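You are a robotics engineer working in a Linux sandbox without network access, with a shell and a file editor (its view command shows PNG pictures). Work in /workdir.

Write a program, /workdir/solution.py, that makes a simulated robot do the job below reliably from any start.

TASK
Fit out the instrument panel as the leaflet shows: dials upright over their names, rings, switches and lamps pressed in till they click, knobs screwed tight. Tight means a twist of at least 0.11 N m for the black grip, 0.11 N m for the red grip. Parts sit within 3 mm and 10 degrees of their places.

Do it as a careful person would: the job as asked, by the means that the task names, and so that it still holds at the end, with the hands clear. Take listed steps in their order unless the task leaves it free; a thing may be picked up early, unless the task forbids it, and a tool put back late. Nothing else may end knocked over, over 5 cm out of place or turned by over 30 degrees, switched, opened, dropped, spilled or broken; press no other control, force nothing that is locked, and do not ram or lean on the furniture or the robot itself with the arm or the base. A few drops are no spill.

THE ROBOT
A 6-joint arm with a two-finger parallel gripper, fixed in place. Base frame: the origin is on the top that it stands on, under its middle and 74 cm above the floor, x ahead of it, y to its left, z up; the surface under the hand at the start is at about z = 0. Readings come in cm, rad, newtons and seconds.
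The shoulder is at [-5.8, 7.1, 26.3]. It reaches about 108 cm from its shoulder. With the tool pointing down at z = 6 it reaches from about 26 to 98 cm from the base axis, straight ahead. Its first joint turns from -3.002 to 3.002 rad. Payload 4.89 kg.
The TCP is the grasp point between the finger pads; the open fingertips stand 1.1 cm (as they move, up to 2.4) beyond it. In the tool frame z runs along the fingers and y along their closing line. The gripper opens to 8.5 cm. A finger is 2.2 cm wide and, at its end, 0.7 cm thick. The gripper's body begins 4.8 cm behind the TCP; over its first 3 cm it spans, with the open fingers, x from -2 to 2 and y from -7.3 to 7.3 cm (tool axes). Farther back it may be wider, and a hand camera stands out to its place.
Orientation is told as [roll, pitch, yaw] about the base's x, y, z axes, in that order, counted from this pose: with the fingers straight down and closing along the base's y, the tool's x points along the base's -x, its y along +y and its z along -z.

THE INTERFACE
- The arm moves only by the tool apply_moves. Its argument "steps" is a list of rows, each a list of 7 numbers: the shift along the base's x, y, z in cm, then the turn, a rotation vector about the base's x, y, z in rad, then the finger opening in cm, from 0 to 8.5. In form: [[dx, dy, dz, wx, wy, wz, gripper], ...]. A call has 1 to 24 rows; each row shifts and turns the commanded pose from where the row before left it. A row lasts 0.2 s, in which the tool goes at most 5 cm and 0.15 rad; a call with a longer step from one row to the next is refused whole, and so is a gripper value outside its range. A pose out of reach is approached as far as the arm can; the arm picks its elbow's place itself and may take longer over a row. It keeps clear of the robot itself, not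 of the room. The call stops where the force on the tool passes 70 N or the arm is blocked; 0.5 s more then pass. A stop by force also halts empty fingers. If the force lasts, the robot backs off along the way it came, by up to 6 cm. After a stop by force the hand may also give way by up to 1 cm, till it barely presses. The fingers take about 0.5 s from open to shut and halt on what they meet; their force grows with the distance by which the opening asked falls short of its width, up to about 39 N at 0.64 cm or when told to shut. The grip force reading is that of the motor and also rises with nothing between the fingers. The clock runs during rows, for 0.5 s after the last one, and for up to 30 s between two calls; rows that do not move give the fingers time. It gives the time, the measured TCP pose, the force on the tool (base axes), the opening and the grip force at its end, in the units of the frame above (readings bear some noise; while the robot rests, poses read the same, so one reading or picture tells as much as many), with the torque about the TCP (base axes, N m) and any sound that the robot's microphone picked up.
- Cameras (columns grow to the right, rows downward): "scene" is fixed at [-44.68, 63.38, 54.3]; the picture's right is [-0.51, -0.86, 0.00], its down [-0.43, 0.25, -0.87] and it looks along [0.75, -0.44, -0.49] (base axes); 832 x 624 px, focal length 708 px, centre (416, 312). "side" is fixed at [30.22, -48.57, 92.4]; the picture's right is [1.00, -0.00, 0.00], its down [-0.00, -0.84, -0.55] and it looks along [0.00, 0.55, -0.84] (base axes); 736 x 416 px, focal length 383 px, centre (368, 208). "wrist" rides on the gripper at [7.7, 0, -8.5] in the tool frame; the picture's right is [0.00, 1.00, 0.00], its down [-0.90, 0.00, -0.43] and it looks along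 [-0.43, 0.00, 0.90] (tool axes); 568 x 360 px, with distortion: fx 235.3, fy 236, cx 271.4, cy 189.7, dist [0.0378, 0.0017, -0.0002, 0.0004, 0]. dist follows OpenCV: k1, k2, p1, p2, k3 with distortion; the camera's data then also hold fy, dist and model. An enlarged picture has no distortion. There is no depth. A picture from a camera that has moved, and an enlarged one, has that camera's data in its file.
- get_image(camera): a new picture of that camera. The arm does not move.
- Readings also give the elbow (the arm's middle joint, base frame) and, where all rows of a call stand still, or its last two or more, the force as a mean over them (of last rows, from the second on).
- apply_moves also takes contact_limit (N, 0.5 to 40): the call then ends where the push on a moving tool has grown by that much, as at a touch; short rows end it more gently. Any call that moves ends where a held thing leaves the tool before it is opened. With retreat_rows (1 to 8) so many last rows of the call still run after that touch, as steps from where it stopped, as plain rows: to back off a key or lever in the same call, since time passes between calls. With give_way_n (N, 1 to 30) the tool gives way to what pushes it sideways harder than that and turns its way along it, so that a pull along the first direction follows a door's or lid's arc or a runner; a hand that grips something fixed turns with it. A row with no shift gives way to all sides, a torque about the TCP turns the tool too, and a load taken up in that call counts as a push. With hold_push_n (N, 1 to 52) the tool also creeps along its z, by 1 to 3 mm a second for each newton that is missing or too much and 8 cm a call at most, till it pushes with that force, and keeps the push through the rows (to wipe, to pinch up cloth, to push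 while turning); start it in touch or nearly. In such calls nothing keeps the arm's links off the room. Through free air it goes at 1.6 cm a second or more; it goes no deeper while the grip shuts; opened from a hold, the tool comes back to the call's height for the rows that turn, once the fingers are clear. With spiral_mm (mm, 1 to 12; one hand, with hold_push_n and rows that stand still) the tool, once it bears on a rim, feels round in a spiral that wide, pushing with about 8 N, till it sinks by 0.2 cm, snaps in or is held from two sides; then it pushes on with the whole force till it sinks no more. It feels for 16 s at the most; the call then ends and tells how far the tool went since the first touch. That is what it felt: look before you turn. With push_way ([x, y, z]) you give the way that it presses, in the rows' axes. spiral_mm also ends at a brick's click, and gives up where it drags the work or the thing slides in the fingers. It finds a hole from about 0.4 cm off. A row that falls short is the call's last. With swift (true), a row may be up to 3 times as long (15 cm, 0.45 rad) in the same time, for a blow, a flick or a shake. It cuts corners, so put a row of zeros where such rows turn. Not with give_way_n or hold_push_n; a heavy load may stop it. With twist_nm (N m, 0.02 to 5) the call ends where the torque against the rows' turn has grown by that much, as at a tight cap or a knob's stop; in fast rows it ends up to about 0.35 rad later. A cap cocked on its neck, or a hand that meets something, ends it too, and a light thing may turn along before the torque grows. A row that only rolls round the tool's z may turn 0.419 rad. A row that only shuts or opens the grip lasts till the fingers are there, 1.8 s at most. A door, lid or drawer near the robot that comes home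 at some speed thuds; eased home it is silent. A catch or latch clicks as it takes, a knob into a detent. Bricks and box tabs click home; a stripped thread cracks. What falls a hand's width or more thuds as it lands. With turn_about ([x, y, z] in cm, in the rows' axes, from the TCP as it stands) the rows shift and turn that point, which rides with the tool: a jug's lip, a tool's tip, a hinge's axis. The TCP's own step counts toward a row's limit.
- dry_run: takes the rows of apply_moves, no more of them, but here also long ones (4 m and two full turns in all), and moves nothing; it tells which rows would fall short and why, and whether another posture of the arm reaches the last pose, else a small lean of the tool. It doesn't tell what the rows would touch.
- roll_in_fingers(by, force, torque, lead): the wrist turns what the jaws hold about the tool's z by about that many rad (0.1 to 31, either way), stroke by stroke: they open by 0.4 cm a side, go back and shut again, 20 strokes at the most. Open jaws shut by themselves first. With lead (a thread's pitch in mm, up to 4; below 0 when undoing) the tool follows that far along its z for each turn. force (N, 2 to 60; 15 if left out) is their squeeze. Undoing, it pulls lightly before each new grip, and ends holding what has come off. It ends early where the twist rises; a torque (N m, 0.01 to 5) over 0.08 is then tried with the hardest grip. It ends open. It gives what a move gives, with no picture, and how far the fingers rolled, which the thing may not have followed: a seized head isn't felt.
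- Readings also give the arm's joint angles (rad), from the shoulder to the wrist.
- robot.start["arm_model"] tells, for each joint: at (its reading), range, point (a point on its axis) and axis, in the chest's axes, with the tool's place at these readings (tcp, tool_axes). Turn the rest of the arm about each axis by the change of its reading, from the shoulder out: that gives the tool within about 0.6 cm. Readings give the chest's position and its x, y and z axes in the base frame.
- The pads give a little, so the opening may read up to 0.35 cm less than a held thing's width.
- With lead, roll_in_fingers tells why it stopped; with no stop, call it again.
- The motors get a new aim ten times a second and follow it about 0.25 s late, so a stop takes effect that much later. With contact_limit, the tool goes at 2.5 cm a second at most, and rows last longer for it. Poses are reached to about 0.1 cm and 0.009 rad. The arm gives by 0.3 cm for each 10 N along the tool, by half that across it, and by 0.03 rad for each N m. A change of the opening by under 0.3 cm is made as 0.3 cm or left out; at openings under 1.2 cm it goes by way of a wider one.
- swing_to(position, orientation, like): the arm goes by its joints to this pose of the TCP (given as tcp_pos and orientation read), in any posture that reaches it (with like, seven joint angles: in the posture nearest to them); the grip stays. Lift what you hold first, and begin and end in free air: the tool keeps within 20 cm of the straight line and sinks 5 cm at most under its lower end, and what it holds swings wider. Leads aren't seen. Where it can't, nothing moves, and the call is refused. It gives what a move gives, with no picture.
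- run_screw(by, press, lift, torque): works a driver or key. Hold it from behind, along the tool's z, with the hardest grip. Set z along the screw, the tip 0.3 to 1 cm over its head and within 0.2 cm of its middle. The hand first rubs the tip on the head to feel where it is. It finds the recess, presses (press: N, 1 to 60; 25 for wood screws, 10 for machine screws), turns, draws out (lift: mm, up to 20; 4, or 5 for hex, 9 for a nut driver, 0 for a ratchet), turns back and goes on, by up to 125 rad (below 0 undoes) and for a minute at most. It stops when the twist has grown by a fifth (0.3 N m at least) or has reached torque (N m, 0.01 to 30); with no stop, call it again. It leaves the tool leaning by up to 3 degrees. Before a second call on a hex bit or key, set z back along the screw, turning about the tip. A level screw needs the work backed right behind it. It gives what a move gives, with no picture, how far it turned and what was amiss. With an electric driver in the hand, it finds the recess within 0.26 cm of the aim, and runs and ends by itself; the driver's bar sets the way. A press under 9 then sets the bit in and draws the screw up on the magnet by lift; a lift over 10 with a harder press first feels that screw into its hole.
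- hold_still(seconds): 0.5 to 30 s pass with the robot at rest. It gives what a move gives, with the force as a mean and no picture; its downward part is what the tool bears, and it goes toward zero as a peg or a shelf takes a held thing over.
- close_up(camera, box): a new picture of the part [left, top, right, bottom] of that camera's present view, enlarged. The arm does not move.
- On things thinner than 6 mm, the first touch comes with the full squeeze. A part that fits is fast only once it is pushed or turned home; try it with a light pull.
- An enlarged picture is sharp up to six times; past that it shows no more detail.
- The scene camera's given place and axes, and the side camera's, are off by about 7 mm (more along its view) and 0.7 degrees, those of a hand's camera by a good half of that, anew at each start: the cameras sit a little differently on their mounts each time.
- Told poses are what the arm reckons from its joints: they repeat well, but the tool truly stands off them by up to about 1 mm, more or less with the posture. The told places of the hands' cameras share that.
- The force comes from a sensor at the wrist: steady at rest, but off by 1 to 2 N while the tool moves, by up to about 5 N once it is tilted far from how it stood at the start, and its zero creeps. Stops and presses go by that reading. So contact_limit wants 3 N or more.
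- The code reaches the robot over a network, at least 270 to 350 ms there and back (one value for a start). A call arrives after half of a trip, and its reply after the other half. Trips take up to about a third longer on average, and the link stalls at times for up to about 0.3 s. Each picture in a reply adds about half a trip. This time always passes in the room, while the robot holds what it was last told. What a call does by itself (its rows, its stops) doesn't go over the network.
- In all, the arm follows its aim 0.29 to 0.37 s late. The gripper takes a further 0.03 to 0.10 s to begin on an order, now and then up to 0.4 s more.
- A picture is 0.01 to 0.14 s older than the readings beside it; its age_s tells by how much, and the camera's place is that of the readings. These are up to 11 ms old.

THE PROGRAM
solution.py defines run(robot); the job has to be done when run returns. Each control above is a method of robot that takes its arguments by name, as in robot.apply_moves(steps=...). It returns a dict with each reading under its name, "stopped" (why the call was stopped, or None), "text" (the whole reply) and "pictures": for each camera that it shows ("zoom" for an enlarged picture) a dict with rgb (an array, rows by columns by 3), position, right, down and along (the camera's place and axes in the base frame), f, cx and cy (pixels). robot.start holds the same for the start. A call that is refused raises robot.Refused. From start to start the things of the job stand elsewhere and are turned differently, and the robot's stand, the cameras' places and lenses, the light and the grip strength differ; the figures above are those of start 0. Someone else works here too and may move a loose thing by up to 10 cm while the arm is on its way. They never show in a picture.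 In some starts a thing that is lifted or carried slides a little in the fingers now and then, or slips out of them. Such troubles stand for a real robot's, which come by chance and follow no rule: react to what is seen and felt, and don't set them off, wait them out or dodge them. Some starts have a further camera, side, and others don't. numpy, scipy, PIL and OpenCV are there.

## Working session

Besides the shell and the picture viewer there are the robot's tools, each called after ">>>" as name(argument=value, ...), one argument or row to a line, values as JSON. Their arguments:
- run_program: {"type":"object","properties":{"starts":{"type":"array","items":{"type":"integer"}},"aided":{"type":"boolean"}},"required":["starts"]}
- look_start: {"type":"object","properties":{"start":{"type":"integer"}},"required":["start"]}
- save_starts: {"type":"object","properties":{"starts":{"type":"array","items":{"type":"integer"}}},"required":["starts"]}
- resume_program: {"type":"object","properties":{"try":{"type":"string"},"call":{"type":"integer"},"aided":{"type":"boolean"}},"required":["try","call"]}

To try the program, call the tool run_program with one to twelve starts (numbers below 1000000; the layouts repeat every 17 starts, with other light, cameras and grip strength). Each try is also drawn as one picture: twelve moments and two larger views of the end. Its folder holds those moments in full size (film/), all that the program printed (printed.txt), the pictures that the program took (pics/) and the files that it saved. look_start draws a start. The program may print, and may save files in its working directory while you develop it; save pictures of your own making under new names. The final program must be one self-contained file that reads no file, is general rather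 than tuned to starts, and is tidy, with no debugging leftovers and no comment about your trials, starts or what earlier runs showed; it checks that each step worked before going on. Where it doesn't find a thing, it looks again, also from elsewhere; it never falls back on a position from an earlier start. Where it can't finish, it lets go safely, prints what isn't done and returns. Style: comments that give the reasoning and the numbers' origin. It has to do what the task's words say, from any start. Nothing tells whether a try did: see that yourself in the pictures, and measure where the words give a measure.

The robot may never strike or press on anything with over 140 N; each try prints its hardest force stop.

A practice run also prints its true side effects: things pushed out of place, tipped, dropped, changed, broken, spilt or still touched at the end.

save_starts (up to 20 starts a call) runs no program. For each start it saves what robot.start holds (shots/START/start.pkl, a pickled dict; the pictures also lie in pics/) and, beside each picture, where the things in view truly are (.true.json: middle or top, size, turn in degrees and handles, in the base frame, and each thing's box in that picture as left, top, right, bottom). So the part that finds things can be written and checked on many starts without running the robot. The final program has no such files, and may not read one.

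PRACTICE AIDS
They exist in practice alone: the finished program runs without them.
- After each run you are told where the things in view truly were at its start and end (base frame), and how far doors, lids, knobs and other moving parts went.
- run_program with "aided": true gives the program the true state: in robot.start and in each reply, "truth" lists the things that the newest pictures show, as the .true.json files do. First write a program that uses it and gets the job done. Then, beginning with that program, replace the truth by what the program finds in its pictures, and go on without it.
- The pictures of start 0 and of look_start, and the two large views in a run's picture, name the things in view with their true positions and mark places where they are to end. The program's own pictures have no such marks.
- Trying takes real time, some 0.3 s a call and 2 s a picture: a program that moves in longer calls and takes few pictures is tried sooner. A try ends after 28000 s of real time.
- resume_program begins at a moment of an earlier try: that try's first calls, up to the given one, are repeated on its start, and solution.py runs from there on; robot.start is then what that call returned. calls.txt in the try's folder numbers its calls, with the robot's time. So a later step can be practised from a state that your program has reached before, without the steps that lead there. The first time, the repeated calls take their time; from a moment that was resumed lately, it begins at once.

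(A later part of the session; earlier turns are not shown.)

```bash
cd /workdir && cat src/25_room.py src/30_panel.py
```

```text
# ---------------------------------------------------------------------------------------------
# Keeping clear of things
# ---------------------------------------------------------------------------------------------

class Solid:
    """A convex body, as the planes that bound it."""

    def __init__(self, normals, offsets):
        size = np.linalg.norm(normals, axis=1)
        self.normals, self.offsets = np.array(normals) / size[:, None], np.array(offsets) / size

    def distance(self, points):
        """Never more than the true distance; below zero inside."""
        return (points @ self.normals.T - self.offsets).max(-1)

    def hides(self, eye, points):
        """Whether the body cuts the lines from the eye to the points."""
        start, slope = self.normals @ eye - self.offsets, (points - eye) @ self.normals.T
        crossing = -start / np.where(abs(slope) < 1e-9, 1e-9, slope)
        enter = np.where(slope < 0, crossing, 0.0).max(-1)
        return enter < np.where(slope >= 0, crossing, 0.995).min(-1)


def prism(outline, bottom, top):
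    """An upright body over a convex outline that runs anticlockwise."""
    outline = np.asarray(outline, float)
    sides = np.roll(outline, -1, 0) - outline
    normals = np.c_[sides[:, 1], -sides[:, 0]]
    return Solid(np.r_[at_height(normals, 0.0), [[0, 0, 1], [0, 0, -1]]], np.r_[(normals * outline).sum(1), top, -bottom])


def post(centre, radius, bottom, top):
    return prism(np.asarray(centre)[:2] + radius / np.cos(np.pi / 12) * unit(np.arange(12) * np.pi / 6), bottom, top)


def block(centre, angle, half, bottom, top):
    corners = np.array([[1, -1], [1, 1], [-1, 1], [-1, -1]]) * half
    return prism(np.asarray(centre)[:2] + corners @ turn2(angle).T, bottom, top)


# The robot's own stand, measured from pictures: a plate that overhangs the bench, its round
# foot, and the arm's base on it.
STAND = [block((2.25, -4.75), 0.0, (13.9, 16.9), 6.8, 10.1), post((0, 0), 12.0, -1, 7), post((6, 0), 7.6, 10, 33)]


def hand_points(gap):
    """Points on the hand's skin in the tool frame, from its data and from side pictures."""
    reach, half = tip_reach(gap), gap / 2
    sections = [(half, reach), (half + 0.7, reach)]
    sections += [(y, reach - back) for y in (half, half + 1.35) for back in (0.65, 1.7, 2.8, 3.9)]
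    points = [(x, y, z) for x in (-1.1, 0, 1.1) for y, z in sections]
    points += [(x, y, z) for x in (-1.4, 1.4) for y, z in ((half + 3.2, reach - 5), (half / 2 + 5, -6.5), (6.8, -9.5))]
    points += [(x, y, z) for x in (-2, 2) for y in (0, 3) for z in (-4.8, -7.5)]
    points += [(*(r * unit(a)), z) for r, z in ((3.8, -10.3), (3.8, -14), (4, -18), (6, -24)) for a in np.arange(5) * np.pi / 4]
    points += [(-5.3, 2, -8.5), (-5.3, 2, -12.3), (-3, 2, -8.5)]                            # the box at its back
    points += [(6.5, 1.4, -9.5), (8.8, 1.4, -8.4), (9.7, 1.4, -10.6), (7.5, 1.4, -11.7), (5, 1, -11.3)]  # the camera
    return np.r_[points, np.array(points) * [1, -1, 1]]


def clearance(points, solids):
    return min(solid.distance(points).min() for solid in solids)


def between(start, goal, count):
    """`count` poses along the straight line, ending at the goal; headings are taken as they stand."""
    return [Pose(start.p + (goal.p - start.p) * t, start.heading + (goal.heading - start.heading) * t,
                 start.lean + (goal.lean - start.lean) * t) for t in np.arange(1, count + 1) / count]


class Mover:
    """Takes the hand, with what it holds, from place to place through free air."""

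    def __init__(self, arm):
        self.arm, self.kin = arm, arm.kin
        self.solids = list(STAND)
        self.load = np.zeros((0, 3))    # points on the held thing, in the tool frame
        self.floor = 30.0               # how high to stay over whatever is not among the solids
        self.swing_bearing = 0.0

    def skin(self, poses, gap=None):
        points = np.r_[hand_points(self.arm.gap if gap is None else gap), self.load]
        return np.array([points @ pose.R.T + pose.p for pose in poses])

    def routes(self, start, goal, posture):
        """Yields lists of poses from start to goal, lowest first: up, across, down."""
        first, last = self.kin.joints(start, posture), self.kin.allows(goal, posture)
        if first is None or last is None:
            return
        # The hand turns the way round that keeps its last joint within range.
        turn = (last[0] - first[0]) - (last[6] - first[6])
        goal = Pose(goal.p, start.heading + turn + wrap(goal.heading - start.heading - turn), goal.lean)
        hang = max(pose.p[2] - self.skin([pose])[..., 2].min() for pose in (start, goal))
        low = self.floor + hang
        count = int(max(np.linalg.norm(goal.p - start.p) / 4.2, abs(goal.heading - start.heading) / 0.135,
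                        abs(goal.lean - start.lean) / 0.135)) + 1
        ends = self.skin([start, goal])
        room = min(1.2, clearance(ends, self.solids) - 0.1)
        rises = [(0, 0), (0, 2), (2, 0), (2, 2), (0, 4.5), (4.5, 0), (4.5, 4.5), (0, 8), (8, 0), (8, 8), (13, 13), (18, 18)]
        for inner in (0.0, 24.0, 31.0, 38.0):   # bow out round the arm's base if need be
            for rise in rises:
                up, over = start.at(max(start.p[2], low + rise[0])), goal.at(max(goal.p[2], low + rise[1]))
                across = between(up, over, count)
                for i, pose in enumerate(across[:-1]):
                    short = min(inner - self.kin.radius(pose.p), 3.0 * (i + 1), 3.0 * (count - 1 - i))
                    if short > 0:
                        across[i] = pose.shifted(at_height(short * unit(self.kin.bearing(pose.p)), 0.0))
                legs = [between(a, b, int(np.ceil(abs(a.p[2] - b.p[2]) / 4.2))) if a.p[2] != b.p[2] else []
                        for a, b in ((start, up), (over, goal))]
                route = legs[0] + across + legs[1]
                joints = [self.kin.allows(pose, posture, -0.04) for pose in route]
                if any(q is None for q in joints) or abs(np.diff([first] + joints, axis=0)).max() > 1.0:
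                    continue
                fine = [pose for a, b in zip([start] + route, route) for pose in between(a, b, 2)]
                if clearance(self.skin(fine), self.solids) > room:
                    yield route

    def can_reach(self, start, goal, posture):
        return next(self.routes(start, goal, posture), None) is not None

    def reach(self, goal, posture=None, gap=None):
        """Moves to a pose through free air, if need be by way of a home pose.  False if there is
        no way; raises Trouble if the move was stopped."""
        posture = posture or self.arm.posture
        if posture != self.arm.posture:
            if not any(self.can_reach(home, goal, posture) for home in self.homes()) or not self.swing():
                return False
        if self.follow(goal, gap):
            return True
        for home in self.homes():
            if self.can_reach(home, goal, posture) and self.follow(home):
                return self.follow(goal, gap)
        return False

    def follow(self, goal, gap=None):
        for _, route in zip(range(6), self.routes(self.arm.pose, goal, self.arm.posture)):
            if self.arm.in_reach(route):
                if not self.arm.go(*route, gap=gap):
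                    raise Trouble("the way was cut short")
                return True
        return False

    def homes(self):
        """Poses in front of the arm that both postures reach."""
        for turn in (0.0, -0.35, 0.35, -0.7, 0.7):
            bearing = self.swing_bearing + turn
            yield Pose(at_height(self.kin.shoulder[:2] + 33 * unit(bearing), 19.0), bearing - 0.4 + np.pi / 2)

    def swing(self):
        """Changes the wrist's posture.  Three short hops along the straight line between the two
        sets of joint angles keep the swing on a known way, on which the hand rises."""
        posture = self.arm.posture
        points = np.r_[hand_points(self.arm.gap), self.load]
        for home in self.homes():
            first, last = self.kin.allows(home, posture), self.kin.allows(home, -posture)
            if first is None or last is None:
                continue
            way = [self.kin.place(first + (last - first) * t) for t in np.linspace(0, 1, 13)]
            if clearance(np.array([points @ R.T + p for p, R in way]), self.solids) < 4 or not self.follow(home):
                continue
            for hop in (4, 8, 12):
                p, R = way[hop]
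                orientation = Rotation.from_matrix(R @ FINGERS_DOWN).as_euler("xyz")
                reply = self.arm.call("swing_to", position=p.tolist(), orientation=orientation.tolist(),
                                      like=(first + (last - first) * hop / 12).tolist())
                self.arm.aim_p, self.arm.aim_R = p, R
                if reply["stopped"] and "held thing" not in reply["text"]:
                    self.arm.resync()
                    raise Trouble("the wrist's swing was stopped")
            return True
        return False


# ---------------------------------------------------------------------------------------------
# The panel
# ---------------------------------------------------------------------------------------------

# The panel's drawing, measured from pictures: x to the reader's right, y up, from the keyhole.
PANEL_TOP, STUD_TOP = 3.9, 6.85
DIAL_SEATS = {"fuel": (-13.7, 0.2), "speed": (-7.8, 6.0), "horizon": (0.0, 7.2),
              "altitude": (7.8, 6.0), "engine": (13.7, 0.2)}
DIAL_HOLE = 2.11
LAMP_SEATS = {"red": (-4.5, 0.0), "green": (4.5, 0.0)}
STUDS = {"black": (-10.5, -5.5), "red": (10.5, -5.5)}
SLOTS = [(-4.5, -5.02), (0.0, -5.02), (4.5, -5.02)]
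SLOT_HALF = (0.64, 0.94)
PANEL_OUTLINE = np.r_[[[18.0, -7.9]], unit(np.linspace(0, np.pi, 19)) * [18.0, 11.6], [[-18.0, -7.9]]]


def panel_edges(holes=tuple(DIAL_SEATS), slots=tuple(SLOTS), lamps=True, studs=True):
    """Points on the panel's sharp edges with their normals, in the panel's frame."""
    circles = [(DIAL_SEATS[name], DIAL_HOLE) for name in holes]
    if lamps:
        circles += [(seat, r) for seat in LAMP_SEATS.values() for r in (1.36, 1.04)]
    if studs:
        circles += [(seat, 1.21) for seat in STUDS.values()]
    around = unit(np.arange(32) * np.pi / 16)
    points = [np.array(centre) + r * around for centre, r in circles]
    normals = [around] * len(circles)
    for centre in slots:
        for normal in unit(np.arange(4) * np.pi / 2):
            along = np.linspace(-0.7, 0.7, 5)[:, None] * [-normal[1], normal[0]]
            points.append(centre + (normal + along) * SLOT_HALF)
            normals.append(np.tile(normal, (5, 1)))
    return np.concatenate(points), np.concatenate(normals)


def strongest_edges(view, points, normals, reach):
    """The pixel of the strongest colour change within `reach` along each 3D normal."""
    steps = np.linspace(-reach, reach, 41)
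    uv = view.project(points[:, None] + steps[:, None] * normals[:, None])
    change = np.linalg.norm(gaussian_filter1d(view.sample(uv), 1.5, axis=1, order=1, mode="nearest"), axis=2)
    peak = change.argmax(1)
    good = view.inside(uv).all(1) & (peak > 2) & (peak < 38) & (change.max(1) > 0.8)
    row, peak = np.arange(len(peak)), np.clip(peak, 1, 39)
    before, top, after = change[row, peak - 1], change[row, peak], change[row, peak + 1]
    between = 0.5 * (before - after) / (before - 2 * top + after - 1e-9)
    return uv[row, peak] + between[:, None] * (uv[row, peak + 1] - uv[row, peak - 1]) / 2, good


class Panel:
    def __init__(self, origin, angle):
        self.origin, self.angle = np.array(origin, float), float(angle)

    def to_base(self, xy):
        return np.asarray(xy, float) @ turn2(self.angle).T + self.origin

    def from_base(self, xy):
        return (np.asarray(xy, float)[..., :2] - self.origin) @ turn2(self.angle)


def align_edges(view, panel, points, normals):
    """Where the panel's edge points lie in one picture.  Tries all the shifts, turns and sizes that
    a rough pose and an uncalibrated camera leave open, so as not to settle on a neighbouring edge."""
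    field = edge_field(plan_view(view, panel.origin, 24.0, 0.08, PANEL_TOP, 0.12), 0.08, 0.5)
    shifts = level_grid((0, 0), 2.1, 0.15).reshape(-1, 1, 2)
    trials = []
    for angle in panel.angle + np.linspace(-0.06, 0.06, 7):
        ways = unit(2 * (np.arctan2(normals[::2, 1], normals[::2, 0]) + angle))
        for size in np.linspace(0.94, 1.06, 7):
            placed = size * points @ turn2(angle).T
            scores = (sample(field, (placed[::2] + shifts + 24.0) / 0.08) * ways).sum((1, 2))
            trials.append((scores.max(), panel.origin + placed + shifts[scores.argmax()]))
    return max(trials, key=lambda trial: trial[0])[1]


def fit_panel(pictures, panel, error, edges, calibrate=False):
    """Fits the panel's pose, and if asked the camera's mounting error, to edges in pictures.
    Returns both, and the share of the edge points in view that lie within 0.6 mm."""
    points, normals = edges
    x = np.r_[panel.origin, panel.angle, error]
    free = 9 if calibrate else 3
    # The priors are the stated sizes of the mounting error: 4 mm and 0.4 degrees.
    prior = 0.03 / np.array([0.4] * 3 + [0.007] * 3)

    def misses(y, found):
        y = np.r_[y, x[free:]]
        trial = Panel(y[:2], y[2])
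        return np.concatenate([((trial.from_base(View(picture, y[3:]).on_level(uv, PANEL_TOP)) - points[good])
                                * normals[good]).sum(1) for picture, uv, good in found] + [y[3:free] * prior[:free - 3]])

    for attempt, reach in enumerate((0.25, 0.25, 0.2, 0.15)):
        trial, found, in_view = Panel(x[:2], x[2]), [], 0
        for picture in pictures:
            view = View(picture, x[3:])
            placed = align_edges(view, trial, *edges) if calibrate and attempt == 0 else trial.to_base(points)
            placed = at_height(placed, PANEL_TOP)
            uv, good = strongest_edges(view, placed, at_height(normals @ turn2(x[2]).T, 0.0), reach)
            in_view += view.inside(view.project(placed), 8).sum()
            if good.any():
                found.append((picture, uv[good], good))
        if not found:
            return panel, error, 0.0
        x[:free] = least_squares(misses, x[:free], args=(found,), loss="soft_l1" if attempt == 0 else "cauchy",
                                 f_scale=reach / 4, x_scale="jac").x
    return Panel(x[:2], x[2]), x[3:], (abs(misses(x[:free], found)) < 0.06).sum() / max(in_view, 60)


def hidden_by_hand(view, points):
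    """Whether the fingers or the gripper's body stand between the hand camera and the points."""
    if not hasattr(view, "tool_R"):
        return np.zeros(points.shape[:-1], bool)
    if not hasattr(view, "hand_mask"):
        mask = np.zeros(view.rgb.shape[:2], np.uint8)
        reach, half = tip_reach(view.gap), view.gap / 2
        pad = [(x, y, z) for x in (-1.15, 1.15) for y in (half - 0.03, half + 1.45) for z in (reach + 0.05, reach - 4)]
        link = [(x, y, z) for x in (-2, 2) for y, z in ((half, reach - 3.7), (half + 3.3, reach - 4), (7, -7), (0, -7))]
        body = [(x, y, z) for x in (-2.1, 2.1) for y in (0, 4) for z in (-4.6, -7)]
        for corners in (pad, link, body):
            for side in (1, -1):
                uv = view.project(np.array(corners) * [1, side, 1] @ view.tool_R.T + view.tool_p)
                cv2.fillConvexPoly(mask, cv2.convexHull(np.clip(uv, -9e3, 9e3).round().astype(np.int32)), 255)
        view.hand_mask = mask
    return sample(view.hand_mask, view.project(points)) > 0


def in_sight(view, points):
    ahead = (points - view.c) @ view.R[:, 2] > 1
    return ahead & view.inside(view.project(points)) & ~hidden_by_hand(view, points)


def bench_colour(colours):
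    """The bench is the commonest bright, nearly grey surface; its colour shows the light's cast."""
    colours = colours.reshape(-1, 3)
    brightest = colours.max(1)
    grey = colours[(np.ptp(colours, axis=1) < 0.3 * brightest) & (brightest > 0.6 * np.percentile(brightest, 90))]
    return np.median(grey if len(grey) > 20 else colours, axis=0) + 1


def spot_panel(view, centre, half, step):
    """The best match of the panel's green shape within a square: (score up to 1, Panel)."""
    grid = level_grid(centre, half, step)
    points = at_height(grid, PANEL_TOP)
    seen = in_sight(view, points)
    if seen.sum() < 100:
        return 0.0, None
    colours = view.sample(view.project(points))
    logs = np.log((colours + 4) / bench_colour(colours[seen]))
    # Against the bench the paint is less than 0.7 as bright and some 15 % greener.
    green = np.clip((logs[..., 1] - (logs[..., 0] + logs[..., 2]) / 2 - 0.04) / 0.06, 0, 1) * (logs[..., 1] < -0.3)
    evidence = ((2 * green - 1) * seen).astype(np.float32)
    best = (0.0, None)
    for angle in np.arange(0, 2 * np.pi, np.radians(4)):
        local = level_grid((0, 0), 23.0, step) @ turn2(angle)
        outside = prism(PANEL_OUTLINE, -1, 1).distance(at_height(local, 0.0))
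        paint = outside < 0
        for seat in DIAL_SEATS.values():
            paint &= np.linalg.norm(local - seat, axis=-1) > DIAL_HOLE
        bare = ~paint & (outside < 2.5)
        kernel = (paint / paint.sum() - bare / bare.sum()) / 2
        score = cv2.filter2D(evidence, -1, kernel.astype(np.float32), borderType=cv2.BORDER_CONSTANT)
        if score.max() > best[0]:
            best = (float(score.max()), Panel(grid[np.unravel_index(score.argmax(), score.shape)], angle))
    return best
```

```bash
cd /workdir && cat src/40_parts.py src/50_bench.py
```

```text
# ---------------------------------------------------------------------------------------------
# The parts, and how to find them in a picture
# ---------------------------------------------------------------------------------------------

def turned(profile):
    """Points on a body of revolution, from (radius, height) pairs."""
    return np.concatenate([at_height(r * unit(np.arange(24) * np.pi / 12), z) for r, z in profile])


def slab(profile, half_y):
    """Corners of an upright plate, from (half width along x, height) pairs."""
    return np.array([(sx * x, sy * half_y, z) for x, z in profile for sx in (-1, 1) for sy in (-1, 1)])


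# The parts' shapes where they stand at first, measured from pictures; heights from the bench.
# Toggles, lenses and the key stand in racks 2 cm high, with their stems sunk in them.
GAUGE_FACE, RING_TOP, RACK_TOP = 3.27, 1.4, 2.0
SHAPES = {
    "gauge": turned([(2.05, 0.0), (2.4, 2.1), (2.4, 3.4)]),
    "ring": turned([(2.77, 0.0), (2.77, 1.2), (2.59, RING_TOP)]),
    "toggle": slab([(0.85, RACK_TOP), (0.85, 2.9)], 1.2),
    "lens": turned([(0.87, 2.3), (0.87, 2.9), (0.8, 3.23), (0.62, 3.51), (0.33, 3.7)]),
    "key": slab([(0.5, RACK_TOP), (1.2, 2.7), (1.2, 3.9), (0.5, 4.6)], 0.3),
    "knob": turned([(1.3, 0.0), (1.3, 1.3), (1.05, 1.65), (0.55, 1.87)]),
}
GAUGES = [name + " gauge" for name in DIAL_SEATS]
COLOURED = ["toggle", "red lens", "green lens", "red knob", "black knob", "starter key"]


class Part:
    def __init__(self, name, xy, angle=0.0, score=0.0):
        self.name, self.xy, self.angle, self.score = name, np.array(xy, float), float(angle), float(score)
        self.kind = name.split()[-1]

    @property
    def points(self):
        return SHAPES[self.kind] @ turn3(self.angle).T + at_height(self.xy, 0.0)

    @property
    def radius(self):
        return np.linalg.norm(SHAPES[self.kind][:, :2], axis=1).max()

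    @property
    def middle(self):
        heights = SHAPES[self.kind][:, 2]
        return at_height(self.xy, (heights.min() + heights.max()) / 2)


def summits(score, floor, apart):
    """Indices of the local maxima over `floor`, highest first."""
    top = cv2.dilate(score, np.ones((2 * apart + 1,) * 2, np.uint8))
    found = np.argwhere((score >= top) & (score > floor))
    return [tuple(index) for index in found[np.argsort(-score[tuple(found.T)])]]


# --- Dials: their faces are matched against drawings, in polar coordinates -------------------

FACE_RADII, FACE_ANGLES = np.arange(0.2, 2.36, 0.1), np.arange(120) * np.pi / 60
FACE_POINTS = FACE_RADII[:, None, None] * unit(FACE_ANGLES)
FACE_BLUR = 0.11


def draw_face(name):
    """A dial's face at 50 px a cm, upright, y growing with the rows; sizes measured from pictures."""
    black, white = (30, 30, 30), (215, 212, 200)
    image = np.full((261, 261, 3), black, np.uint8)

    def fill(points, colour):
        cv2.fillPoly(image, [np.round((np.array(points) * 50 + 130) * 16).astype(np.int32)], colour, cv2.LINE_AA, 4)

    def band(inner, outer, first, last, colour):
        around = unit(np.radians(90 - np.linspace(first, last, 60)))    # degrees clockwise from up
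        fill(np.r_[inner * around, outer * around[::-1]], colour)

    def bar(half, y, thick, colour):
        fill([(-half, y - thick / 2), (half, y - thick / 2), (half, y + thick / 2), (-half, y + thick / 2)], colour)

    ink, needle = white, None
    if name == "horizon":
        band(0, 2.23, -90, 90, (65, 135, 195))
        band(0, 2.23, 90, 270, (120, 68, 38))
        for half, y, thick in ((2.23, 0, 0.07), (0.33, 0.4, 0.04), (0.5, 0.8, 0.04), (0.33, -0.4, 0.04)):
            bar(half, y, thick, white)
        bar(1.1, -0.04, 0.12, (220, 140, 30))
    elif name == "altitude":
        ink, needle = black, 0
        band(0, 2.23, -180, 180, white)
        for tick in range(0, 360, 18):
            band(1.47, 1.97, tick - 1.2, tick + 1.2, black)
    else:
        colour, span, ticks, needle = {"fuel": ((220, 175, 30), 81, 5, 35), "speed": ((45, 155, 70), 135, 11, -50),
                                       "engine": ((205, 45, 40), 135, 11, 55)}[name]
        band(1.5, 1.92, -span, span, colour)
        for tick in np.linspace(-span, span, ticks):
            band(1.45, 1.95, tick - 1.3, tick + 1.3, white)
    if needle is not None:
        fill(np.array([(0, 1.6), (0.13, 0), (0, -0.35), (-0.13, 0)]) @ turn2(-np.radians(needle)).T, ink)
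        band(0, 0.2, -180, 180, (120, 120, 120))
    # Once blurred, the name is a bar about half ink; longer names are set smaller.
    behind = image[80, 130].astype(float)
    bar(0.9, -0.97, 1.95 / len(name) + 0.02, tuple((behind + 0.45 * (np.array(ink) - behind)).tolist()))
    return image


def face_spectrum(polar):
    """Brightness and two colour differences, the latter counted double, without their means and
    scaled to length one (so that glare and shade drop out); then the spectrum round the circle."""
    r, g, b = np.moveaxis(polar, -1, 0)
    values = np.stack([(r + g + b) / 3, r - g, g - b], -3)
    values = (values - values.mean((-1, -2), keepdims=True)) * np.sqrt(FACE_RADII)[:, None]
    values /= np.sqrt((values ** 2).sum((-1, -2, -3), keepdims=True)) + 1e-6
    return np.fft.rfft(values, axis=-1)


FACES = np.array([face_spectrum(sample(cv2.GaussianBlur(draw_face(name).astype(np.float32), (0, 0), 50 * FACE_BLUR),
                                       FACE_POINTS * 50 + 130)) for name in DIAL_SEATS])


def fit_gauge(view, xy, z=GAUGE_FACE, reach=0.45):
    """The dial that best matches the picture near xy; its score is a correlation, up to 1."""
    image = plan_view(view, xy, 3.4, 0.05, z, FACE_BLUR)
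    shift = np.zeros(2)
    for step in reach / np.array([2.0, 5.0, 15.0]):
        shifts = level_grid(shift, 2 * step, step).reshape(-1, 2)
        seen = face_spectrum(sample(image, (shifts[:, None, None] + FACE_POINTS + 3.4) / 0.05))
        match = np.fft.irfft(np.einsum("scrk,fcrk->sfk", seen, FACES.conj()), axis=-1)
        index, face, turn = np.unravel_index(match.argmax(), match.shape)
        shift = shifts[index]
    before, top, after = match[index, face].take([turn - 1, turn, turn + 1], mode="wrap")
    turn += 0.5 * (before - after) / (before - 2 * top + after - 1e-9)
    return Part(GAUGES[face], xy + shift, turn * FACE_ANGLES[1], top)


# --- Rings: chrome mirrors its surroundings, so only the direction of its edges is reliable --

def roundness(field, step, inner, outer):
    """How well the edges in a band round each point run along circles about it, from -1 to 1."""
    x, y = np.moveaxis(level_grid((0, 0), outer, step), -1, 0)
    band = (np.hypot(x, y) >= inner) & (np.hypot(x, y) <= outer)
    kernel = (unit(2 * np.arctan2(y, x)) * band[..., None] / band.sum()).astype(np.float32)
    return sum(cv2.filter2D(field[..., k], -1, kernel[..., k], borderType=cv2.BORDER_CONSTANT) for k in (0, 1))


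def fit_ring(view, xy, z=RING_TOP, reach=0.6):
    """The ring near xy, by the two edges of its flat top; the score tells how round they are."""
    image = plan_view(view, xy, 3.8, 0.04, z, 0.05)
    angles = np.arange(72) * np.pi / 36
    dy, dx = np.gradient(np.log(image.mean(-1) + 12))
    slopes = np.dstack([dx, dy]).astype(np.float32)
    shift = np.zeros(2)
    for step in reach / np.array([8.0, 40.0]):
        shifts = level_grid(shift, 8 * step, step).reshape(-1, 2)
        uv = (shifts[:, None, None] + np.array([2.22, 2.59])[:, None, None] * unit(angles) + 3.8) / 0.04
        values = sample(slopes, uv)
        across, along = (values * unit(angles)).sum(-1), (values * unit(angles + np.pi / 2)).sum(-1)
        shift = shifts[(np.sqrt(abs(across)) - np.sqrt(abs(along))).mean((1, 2)).argmax()]
    band = shift + np.arange(2.0, 2.81, 0.05)[:, None, None] * unit(angles)
    radial = (sample(edge_field(image, 0.04, 0.5), (band + 3.8) / 0.04) * unit(2 * angles)).sum(-1)
    # The worst third of the way round counts as much as the whole, so that an arc is no ring.
    thirds = np.convolve(np.tile(radial.mean(0), 2), np.ones(24) / 24, "valid")
    return Part("bezel ring", xy + shift, 0.0, (thirds.min() + thirds.mean()) / 2)


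# --- Plain-coloured parts: their outline is fitted to where their colour ends ----------------

def tint(name, colours):
    """How strongly colours (with the bench's as 1, 1, 1) are those of a part; its usual
    surroundings, bench or wood, lie about 1 lower."""
    r, g, b = np.moveaxis(np.log(colours + 0.06), -1, 0)
    if name.startswith("red"):
        return (r - g - 0.7 * np.maximum(g - b, 0)) / 0.8
    if name.startswith("green"):
        return (g - np.maximum(r, b)) / 0.6
    if name == "starter key":
        return np.minimum((r - g) / 0.24, (g - b) / 0.37)
    return -np.maximum(np.maximum(r, g), b) / 0.9


def outline(view, points, count=48):
    """Evenly spread pixels on the outline of a convex body, and the outward normals there."""
    hull = cv2.convexHull(view.project(points).astype(np.float32))[:, 0].astype(float)
    sides = np.roll(hull, -1, 0) - hull
    ends = np.cumsum(np.linalg.norm(sides, axis=1))
    along = (np.arange(count) + 0.5) * ends[-1] / count
    side = np.searchsorted(ends, along)
    ways = sides[side] / np.linalg.norm(sides[side], axis=1, keepdims=True)
    return hull[side] + sides[side] - ways * (ends[side] - along)[:, None], ways[:, ::-1] * [1, -1]


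def fit_outline(view, part, white, reach=0.7, turns=(0.0,), rise=0.0):
    """Shifts and turns a part till its colour is inside the outline and not outside."""
    feature = tint(part.name, view.smooth / white).astype(np.float32)
    up = np.array([0.0, 0.0, rise])
    pixel = pixel_size(view, part.middle + up)
    for step, widths, spread in ((reach / 4, (0.2, 0.35), turns), (reach / 12, (0.08, 0.16), (-0.1, 0, 0.1)),
                                 (reach / 36, (0.04, 0.08, 0.16), (-0.06, -0.03, 0, 0.03, 0.06))):
        places = level_grid(part.xy, 4 * step, step).reshape(-1, 2)
        shifts = view.project(at_height(places, part.middle[2] + rise)) - view.project(part.middle + up)
        widths = np.maximum(np.array(widths) / pixel, np.arange(len(widths)) * 0.6 + 1.2)[:, None, None]
        trials = []
        for turn in spread if part.kind in ("toggle", "key") else (0.0,):
            uv, normals = outline(view, Part(part.name, part.xy, part.angle + turn).points + up)
            inside, outside = (sample(feature, shifts[:, None, None] + uv + side * widths * normals) for side in (-1, 1))
            scores = np.tanh(1.5 * (inside - outside)).mean((1, 2))
            trials.append(Part(part.name, places[scores.argmax()], part.angle + turn, scores.max()))
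        part = max(trials, key=lambda trial: trial.score)
    uv, _ = outline(view, part.points + up)
    inward = np.array([0.2, 0.45, 0.7])[:, None, None] * (uv.mean(0) - uv)
    if np.median(sample(feature, uv + inward)) < (1.7 if part.kind == "key" else 0.55):
        part.score = 0.0
    return part


def on_rack(view, part, white):
    """Whether there is wood round a part: a fifth redder than the bench, and a third less blue."""
    uv, normals = outline(view, part.points)
    r, g, b = np.log(view.sample(uv + normals * 0.35 / pixel_size(view, part.middle)) / white + 0.06).T
    return np.mean((r - g > 0.11) & (r - g < 0.4) & (g - b > 0.18)) > 0.3


# --- All parts in a picture ------------------------------------------------------------------

def apart(view, part, others):
    """Whether a part's place in the picture is not already taken by one of the others."""
    here = tuple(view.project(part.middle).tolist())
    return all(cv2.pointPolygonTest(outline(view, other.points)[0].astype(np.float32), here, False) < 0
               and np.linalg.norm(other.xy - part.xy) > 0.7 * (other.radius + part.radius) for other in others)


def find_parts(view, white, usable, angle):
    """The loose parts in a picture.  `usable` tells which 3D points the picture shows on the open
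    bench; toggles and the key, which look alike from two sides, get the turn nearest `angle`."""
    rays = view.rays(level_grid(view.size / 2, view.size / 2, 20.0).reshape(-1, 2))
    ground = view.c[:2] + rays[:, :2] * (view.c[2] / np.maximum(-rays[:, 2], 0.55))[:, None]
    centre, half, step = (ground.min(0) + ground.max(0)) / 2, np.ptp(ground, axis=0) / 2 + 2, 0.125
    grid = level_grid(centre, half, step)

    def places(score, floor, z):
        xy = np.array([grid[index] for index in summits(score, floor, 8)]).reshape(-1, 2)
        return xy[usable(at_height(xy, z))][:14] if len(xy) else xy

    found = []

    def keep(trials):
        for part in sorted(trials, key=lambda part: -part.score):
            if part.score > SURE[part.kind] and apart(view, part, found):
                found.append(part)

    field = edge_field(plan_view(view, centre, half, step, GAUGE_FACE, 0.12), step, 0.8)
    score = np.maximum(roundness(field, step, 1.4, 2.5), roundness(field, step, 2.05, 2.55))
    keep(fit_gauge(view, xy, reach=0.7) for xy in places(score, 0.15, GAUGE_FACE))
    trials = []
    for name in COLOURED:
        model = Part(name, centre, angle)
        z, blur = model.middle[2], 0.6 * model.radius / step
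        feature = tint(name, plan_view(view, centre, half, step, z, 0.12) / white).astype(np.float32)
        score = cv2.GaussianBlur(feature, (0, 0), blur) - cv2.GaussianBlur(feature, (0, 0), 2 * blur)
        for xy in places(score, 0.1, z):
            if apart(view, Part(name, xy), found):
                part = fit_outline(view, Part(name, xy, angle), white, turns=np.arange(-6, 6) * np.pi / 12)
                if part.kind != "toggle" or on_rack(view, part, white):
                    trials.append(part)
    keep(trials)
    field = edge_field(plan_view(view, centre, half, step, RING_TOP, 0.12), step, 0.4)
    keep(fit_ring(view, xy) for xy in places(roundness(field, step, 2.0, 2.8), 0.2, RING_TOP))
    return found


SURE = {"gauge": 0.64, "ring": 0.23, "toggle": 0.5, "lens": 0.6, "key": 0.6, "knob": 0.66}


# ---------------------------------------------------------------------------------------------
# The bench
# ---------------------------------------------------------------------------------------------

OVER_ALL = 9.0      # clears every part, loose or fitted: the knobs end highest, at 7.6
ON_RACKS = ("toggle", "lens", "key")
SEARCH_MIDDLE, SEARCH_HALF = np.array([0.0, -7.0]), np.array([62.0, 31.0])   # the bench, in the panel's frame


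class Bench:
    """What is known of the bench: the panel, the loose parts, and how to look for them."""

    def __init__(self, arm, mover):
        self.arm, self.mover, self.kin = arm, mover, arm.kin
        self.panel, self.white = None, None
        self.parts, self.racks, self.fitted = [], [], []

    def set_panel(self, panel, spare=0.0):
        """Takes the panel's pose, with the leaflet that leans back behind it and the wall."""
        self.panel = panel

        def behind(normals, offsets):
            normals = np.array(normals, float) @ turn3(panel.angle).T
            return Solid(normals, np.array(offsets) + spare + normals[:, :2] @ panel.origin)

        leaflet = behind([(0, -1, 0.45), (1, 0, 0), (-1, 0, 0), (0, 0, 1)], [-14, 22, 22, 28])
        self.mover.solids = STAND + [leaflet, behind([(0, -1, 0)], [-37])]
        self.mover.floor = OVER_ALL
        self.mover.swing_bearing = self.kin.bearing(panel.origin)

    def go_over_panel(self, xy, z, turn):
        """Goes to the lowest pose in reach over a place on the panel; `turn` counts from its up."""
        return any(self.mover.reach(Pose(at_height(self.panel.to_base(xy), z + lift), self.panel.angle + np.pi / 2 + turn))
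                   for lift in (0, 3, 6, 10))

    def measure_panel(self, guess):
        """Looks at a guessed panel from above, then fits it and the camera's mounting together."""
        self.set_panel(guess, spare=4.0)
        if not any(self.go_over_panel((0, 0), 27, turn) for turn in (0.0, 0.8, -0.8)):
            return False
        view = self.arm.look()
        score, panel = spot_panel(view, guess.origin, 32, 0.4)
        if score < 0.35:
            return False
        self.set_panel(panel, spare=1.0)
        beside = at_height(panel.to_base(level_grid((0, -5), (40, 15), 1.0)), 0.0)
        self.white = bench_colour(view.sample(view.project(beside[in_sight(view, beside)])))
        pictures = [self.arm.look(at_height(panel.to_base(PANEL_OUTLINE), PANEL_TOP)).picture]
        # Headings all round tell the camera's shift from the panel's; heights tell it from a tilt.
        for xy, z, turn in (((0, 5), 14, 0.0), ((-12, 0), 14, 1.2), ((-6, 0), 20, 2.2), ((12, 0), 14, -1.2), ((6, 0), 20, -2.2)):
            if self.go_over_panel(xy, z, turn):
                around = level_grid(panel.to_base(np.array(xy) * 0.7), 9.0, 9.0)
                pictures.append(self.arm.look(at_height(around, PANEL_TOP)).picture)
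        panel, error, share = fit_panel(pictures, panel, np.zeros(6), panel_edges(), calibrate=True)
        print("panel", panel.origin, panel.angle, error, share, len(pictures))
        if share < 0.65 or len(pictures) < 4:
            return False
        self.arm.camera_error = error
        self.set_panel(panel)
        self.board = prism(panel.to_base(PANEL_OUTLINE), 0.0, PANEL_TOP)
        return True

    def panel_guesses(self):
        """The start pictures first, then the hand camera from high poses all round."""
        guesses = [spot_panel(View(picture), (35, 0), 100, 0.8) for picture in self.arm.robot.start["pictures"].values()]
        yield from (panel for score, panel in sorted(guesses, key=lambda guess: -guess[0]) if score > 0.25)
        for bearing in (0.0, 0.7, -0.7, 1.4, -1.4):
            self.mover.solids, self.mover.floor = list(STAND), 32.0
            pose = Pose(at_height(self.kin.shoulder[:2] + 33 * unit(bearing), 42.0), bearing)
            if self.mover.reach(pose):
                score, panel = spot_panel(self.arm.look(), pose.p, 60, 0.8)
                if score > 0.25:
                    yield panel

    def find_panel(self):
        self.arm.go(self.arm.pose.at(max(self.arm.p[2], 38.0)))    # above the leaflet, wherever it stands
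        if not any(self.measure_panel(guess) for guess in self.panel_guesses()):
            raise Trouble("the panel was not found")
        self.plan_survey()

    def plan_survey(self):
        """Works out which bench cells each of a set of viewpoints shows well."""
        local = level_grid(SEARCH_MIDDLE, SEARCH_HALF - 2, 3.0).reshape(-1, 2)
        away = prism(PANEL_OUTLINE, -1, 1).distance(at_height(local, 0.0))
        cells = at_height(self.panel.to_base(local), 1.0)
        free = (away > 1) & (np.min([solid.distance(cells) for solid in self.mover.solids], axis=0) > 1)
        self.cells, self.likely = cells[free], np.exp(-away[free] / 15)
        self.unseen = np.ones(len(self.cells))
        self.viewpoints = []
        for xy in level_grid((0, -10), (50, 20), 10.0).reshape(-1, 2):
            for turn in np.arange(8) * np.pi / 4:
                pose = Pose(at_height(self.panel.to_base(xy), 23.0), self.panel.angle + turn)
                if self.kin.allows(pose, USUAL, 0.1) is None or clearance(self.mover.skin([pose]), self.mover.solids) < 3:
                    continue
                self.viewpoints.append((pose, self.shown(self.arm.view_from(pose), self.cells)))

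    def shown(self, view, points, slant=1.0):
        """Whether parts at these points would be in full view, within a slant from the plumb line."""
        good = np.linalg.norm(points[:, :2] - view.c[:2], axis=1) < slant * (view.c[2] - points[:, 2])
        for shift in at_height(2.6 * unit(np.arange(4) * np.pi / 2), 0.0):
            good &= in_sight(view, points + shift)
        for solid in self.mover.solids + [self.board]:
            good &= ~solid.hides(view.c, points)
        return good

    def look(self):
        """Takes a picture from where the hand stands, and brings the list of parts up to date."""
        view = self.arm.look()

        def usable(points):
            local = self.panel.from_base(points)
            return (self.shown(view, points, 1.15) & (abs(local - SEARCH_MIDDLE) < SEARCH_HALF).all(-1)
                    & (self.board.distance(at_height(points, 1.0)) > 0.7))

        found = find_parts(view, self.white, usable, self.panel.angle)
        for old in self.parts:
            if any(new.name == old.name and np.linalg.norm(new.xy - old.xy) < 2 for new in found):
                continue
            # Glare may hide a part once; a dial that was seen elsewhere has been moved.
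            if self.shown(view, old.middle[None], 0.8)[0]:
                old.score /= 2
            if old.score > SURE[old.kind] / 2 and all(np.linalg.norm(new.xy - old.xy) > 2 for new in found):
                found.append(old)
            elif old.kind == "gauge" and old.score > SURE["gauge"] / 2 and all(new.name != old.name for new in found):
                found = [new for new in found if new.kind != "ring" or np.linalg.norm(new.xy - old.xy) > 2] + [old]
        self.parts = found
        for part in found:
            if part.kind in ON_RACKS and all(rack.distance(at_height(part.xy, 1.0)) > -0.5 for rack in self.racks):
                self.racks.append(block(part.xy, self.panel.angle, (2.3, 1.55), 0.0, RACK_TOP))

    def look_around(self, near=None):
        """Looks from the viewpoint that shows most of what is least well seen, or of what lies
        round a place."""
        likely = self.likely if near is None else np.exp(-np.linalg.norm(self.cells[:, :2] - near, axis=1) / 6)

        def worth(viewpoint):
            pose, shown = viewpoint
            way = abs(self.kin.joints(pose, USUAL) - self.arm.reading["joint angles"]).max()
            return (likely * self.unseen)[shown].sum() / (1 + way / 12)

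        for pose, shown in sorted(self.viewpoints, key=worth, reverse=True)[:30]:
            if self.mover.reach(pose, USUAL, OPEN):
                self.unseen[shown] *= 0.04
                return self.look()
        raise Trouble("no viewpoint is in reach")

    def named(self, name):
        return [part for part in self.parts if part.name == name]

    def search(self, names, near=None):
        """Looks around till a part for each of the names is known; False if the bench has been
        gone over twice in vain."""
        self.unseen[:] = 1.0
        for _ in range(16):
            if all(len(self.named(name)) >= names.count(name) for name in names):
                return True
            self.look_around(near if self.unseen.min() > 1e-3 else None)
        return False

    def obstacles(self, but=None):
        """Everything that the fingers might meet."""
        posts = [post(part.xy, part.radius, 0.0, 4.6 if part.kind == "toggle" else part.points[:, 2].max())
                 for part in self.parts if part is not but]
        studs = [post(self.panel.to_base(xy), 0.6, 0.0, STUD_TOP) for xy in STUDS.values()]
        return self.mover.solids + self.racks + [self.board] + posts + studs + self.fitted
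```

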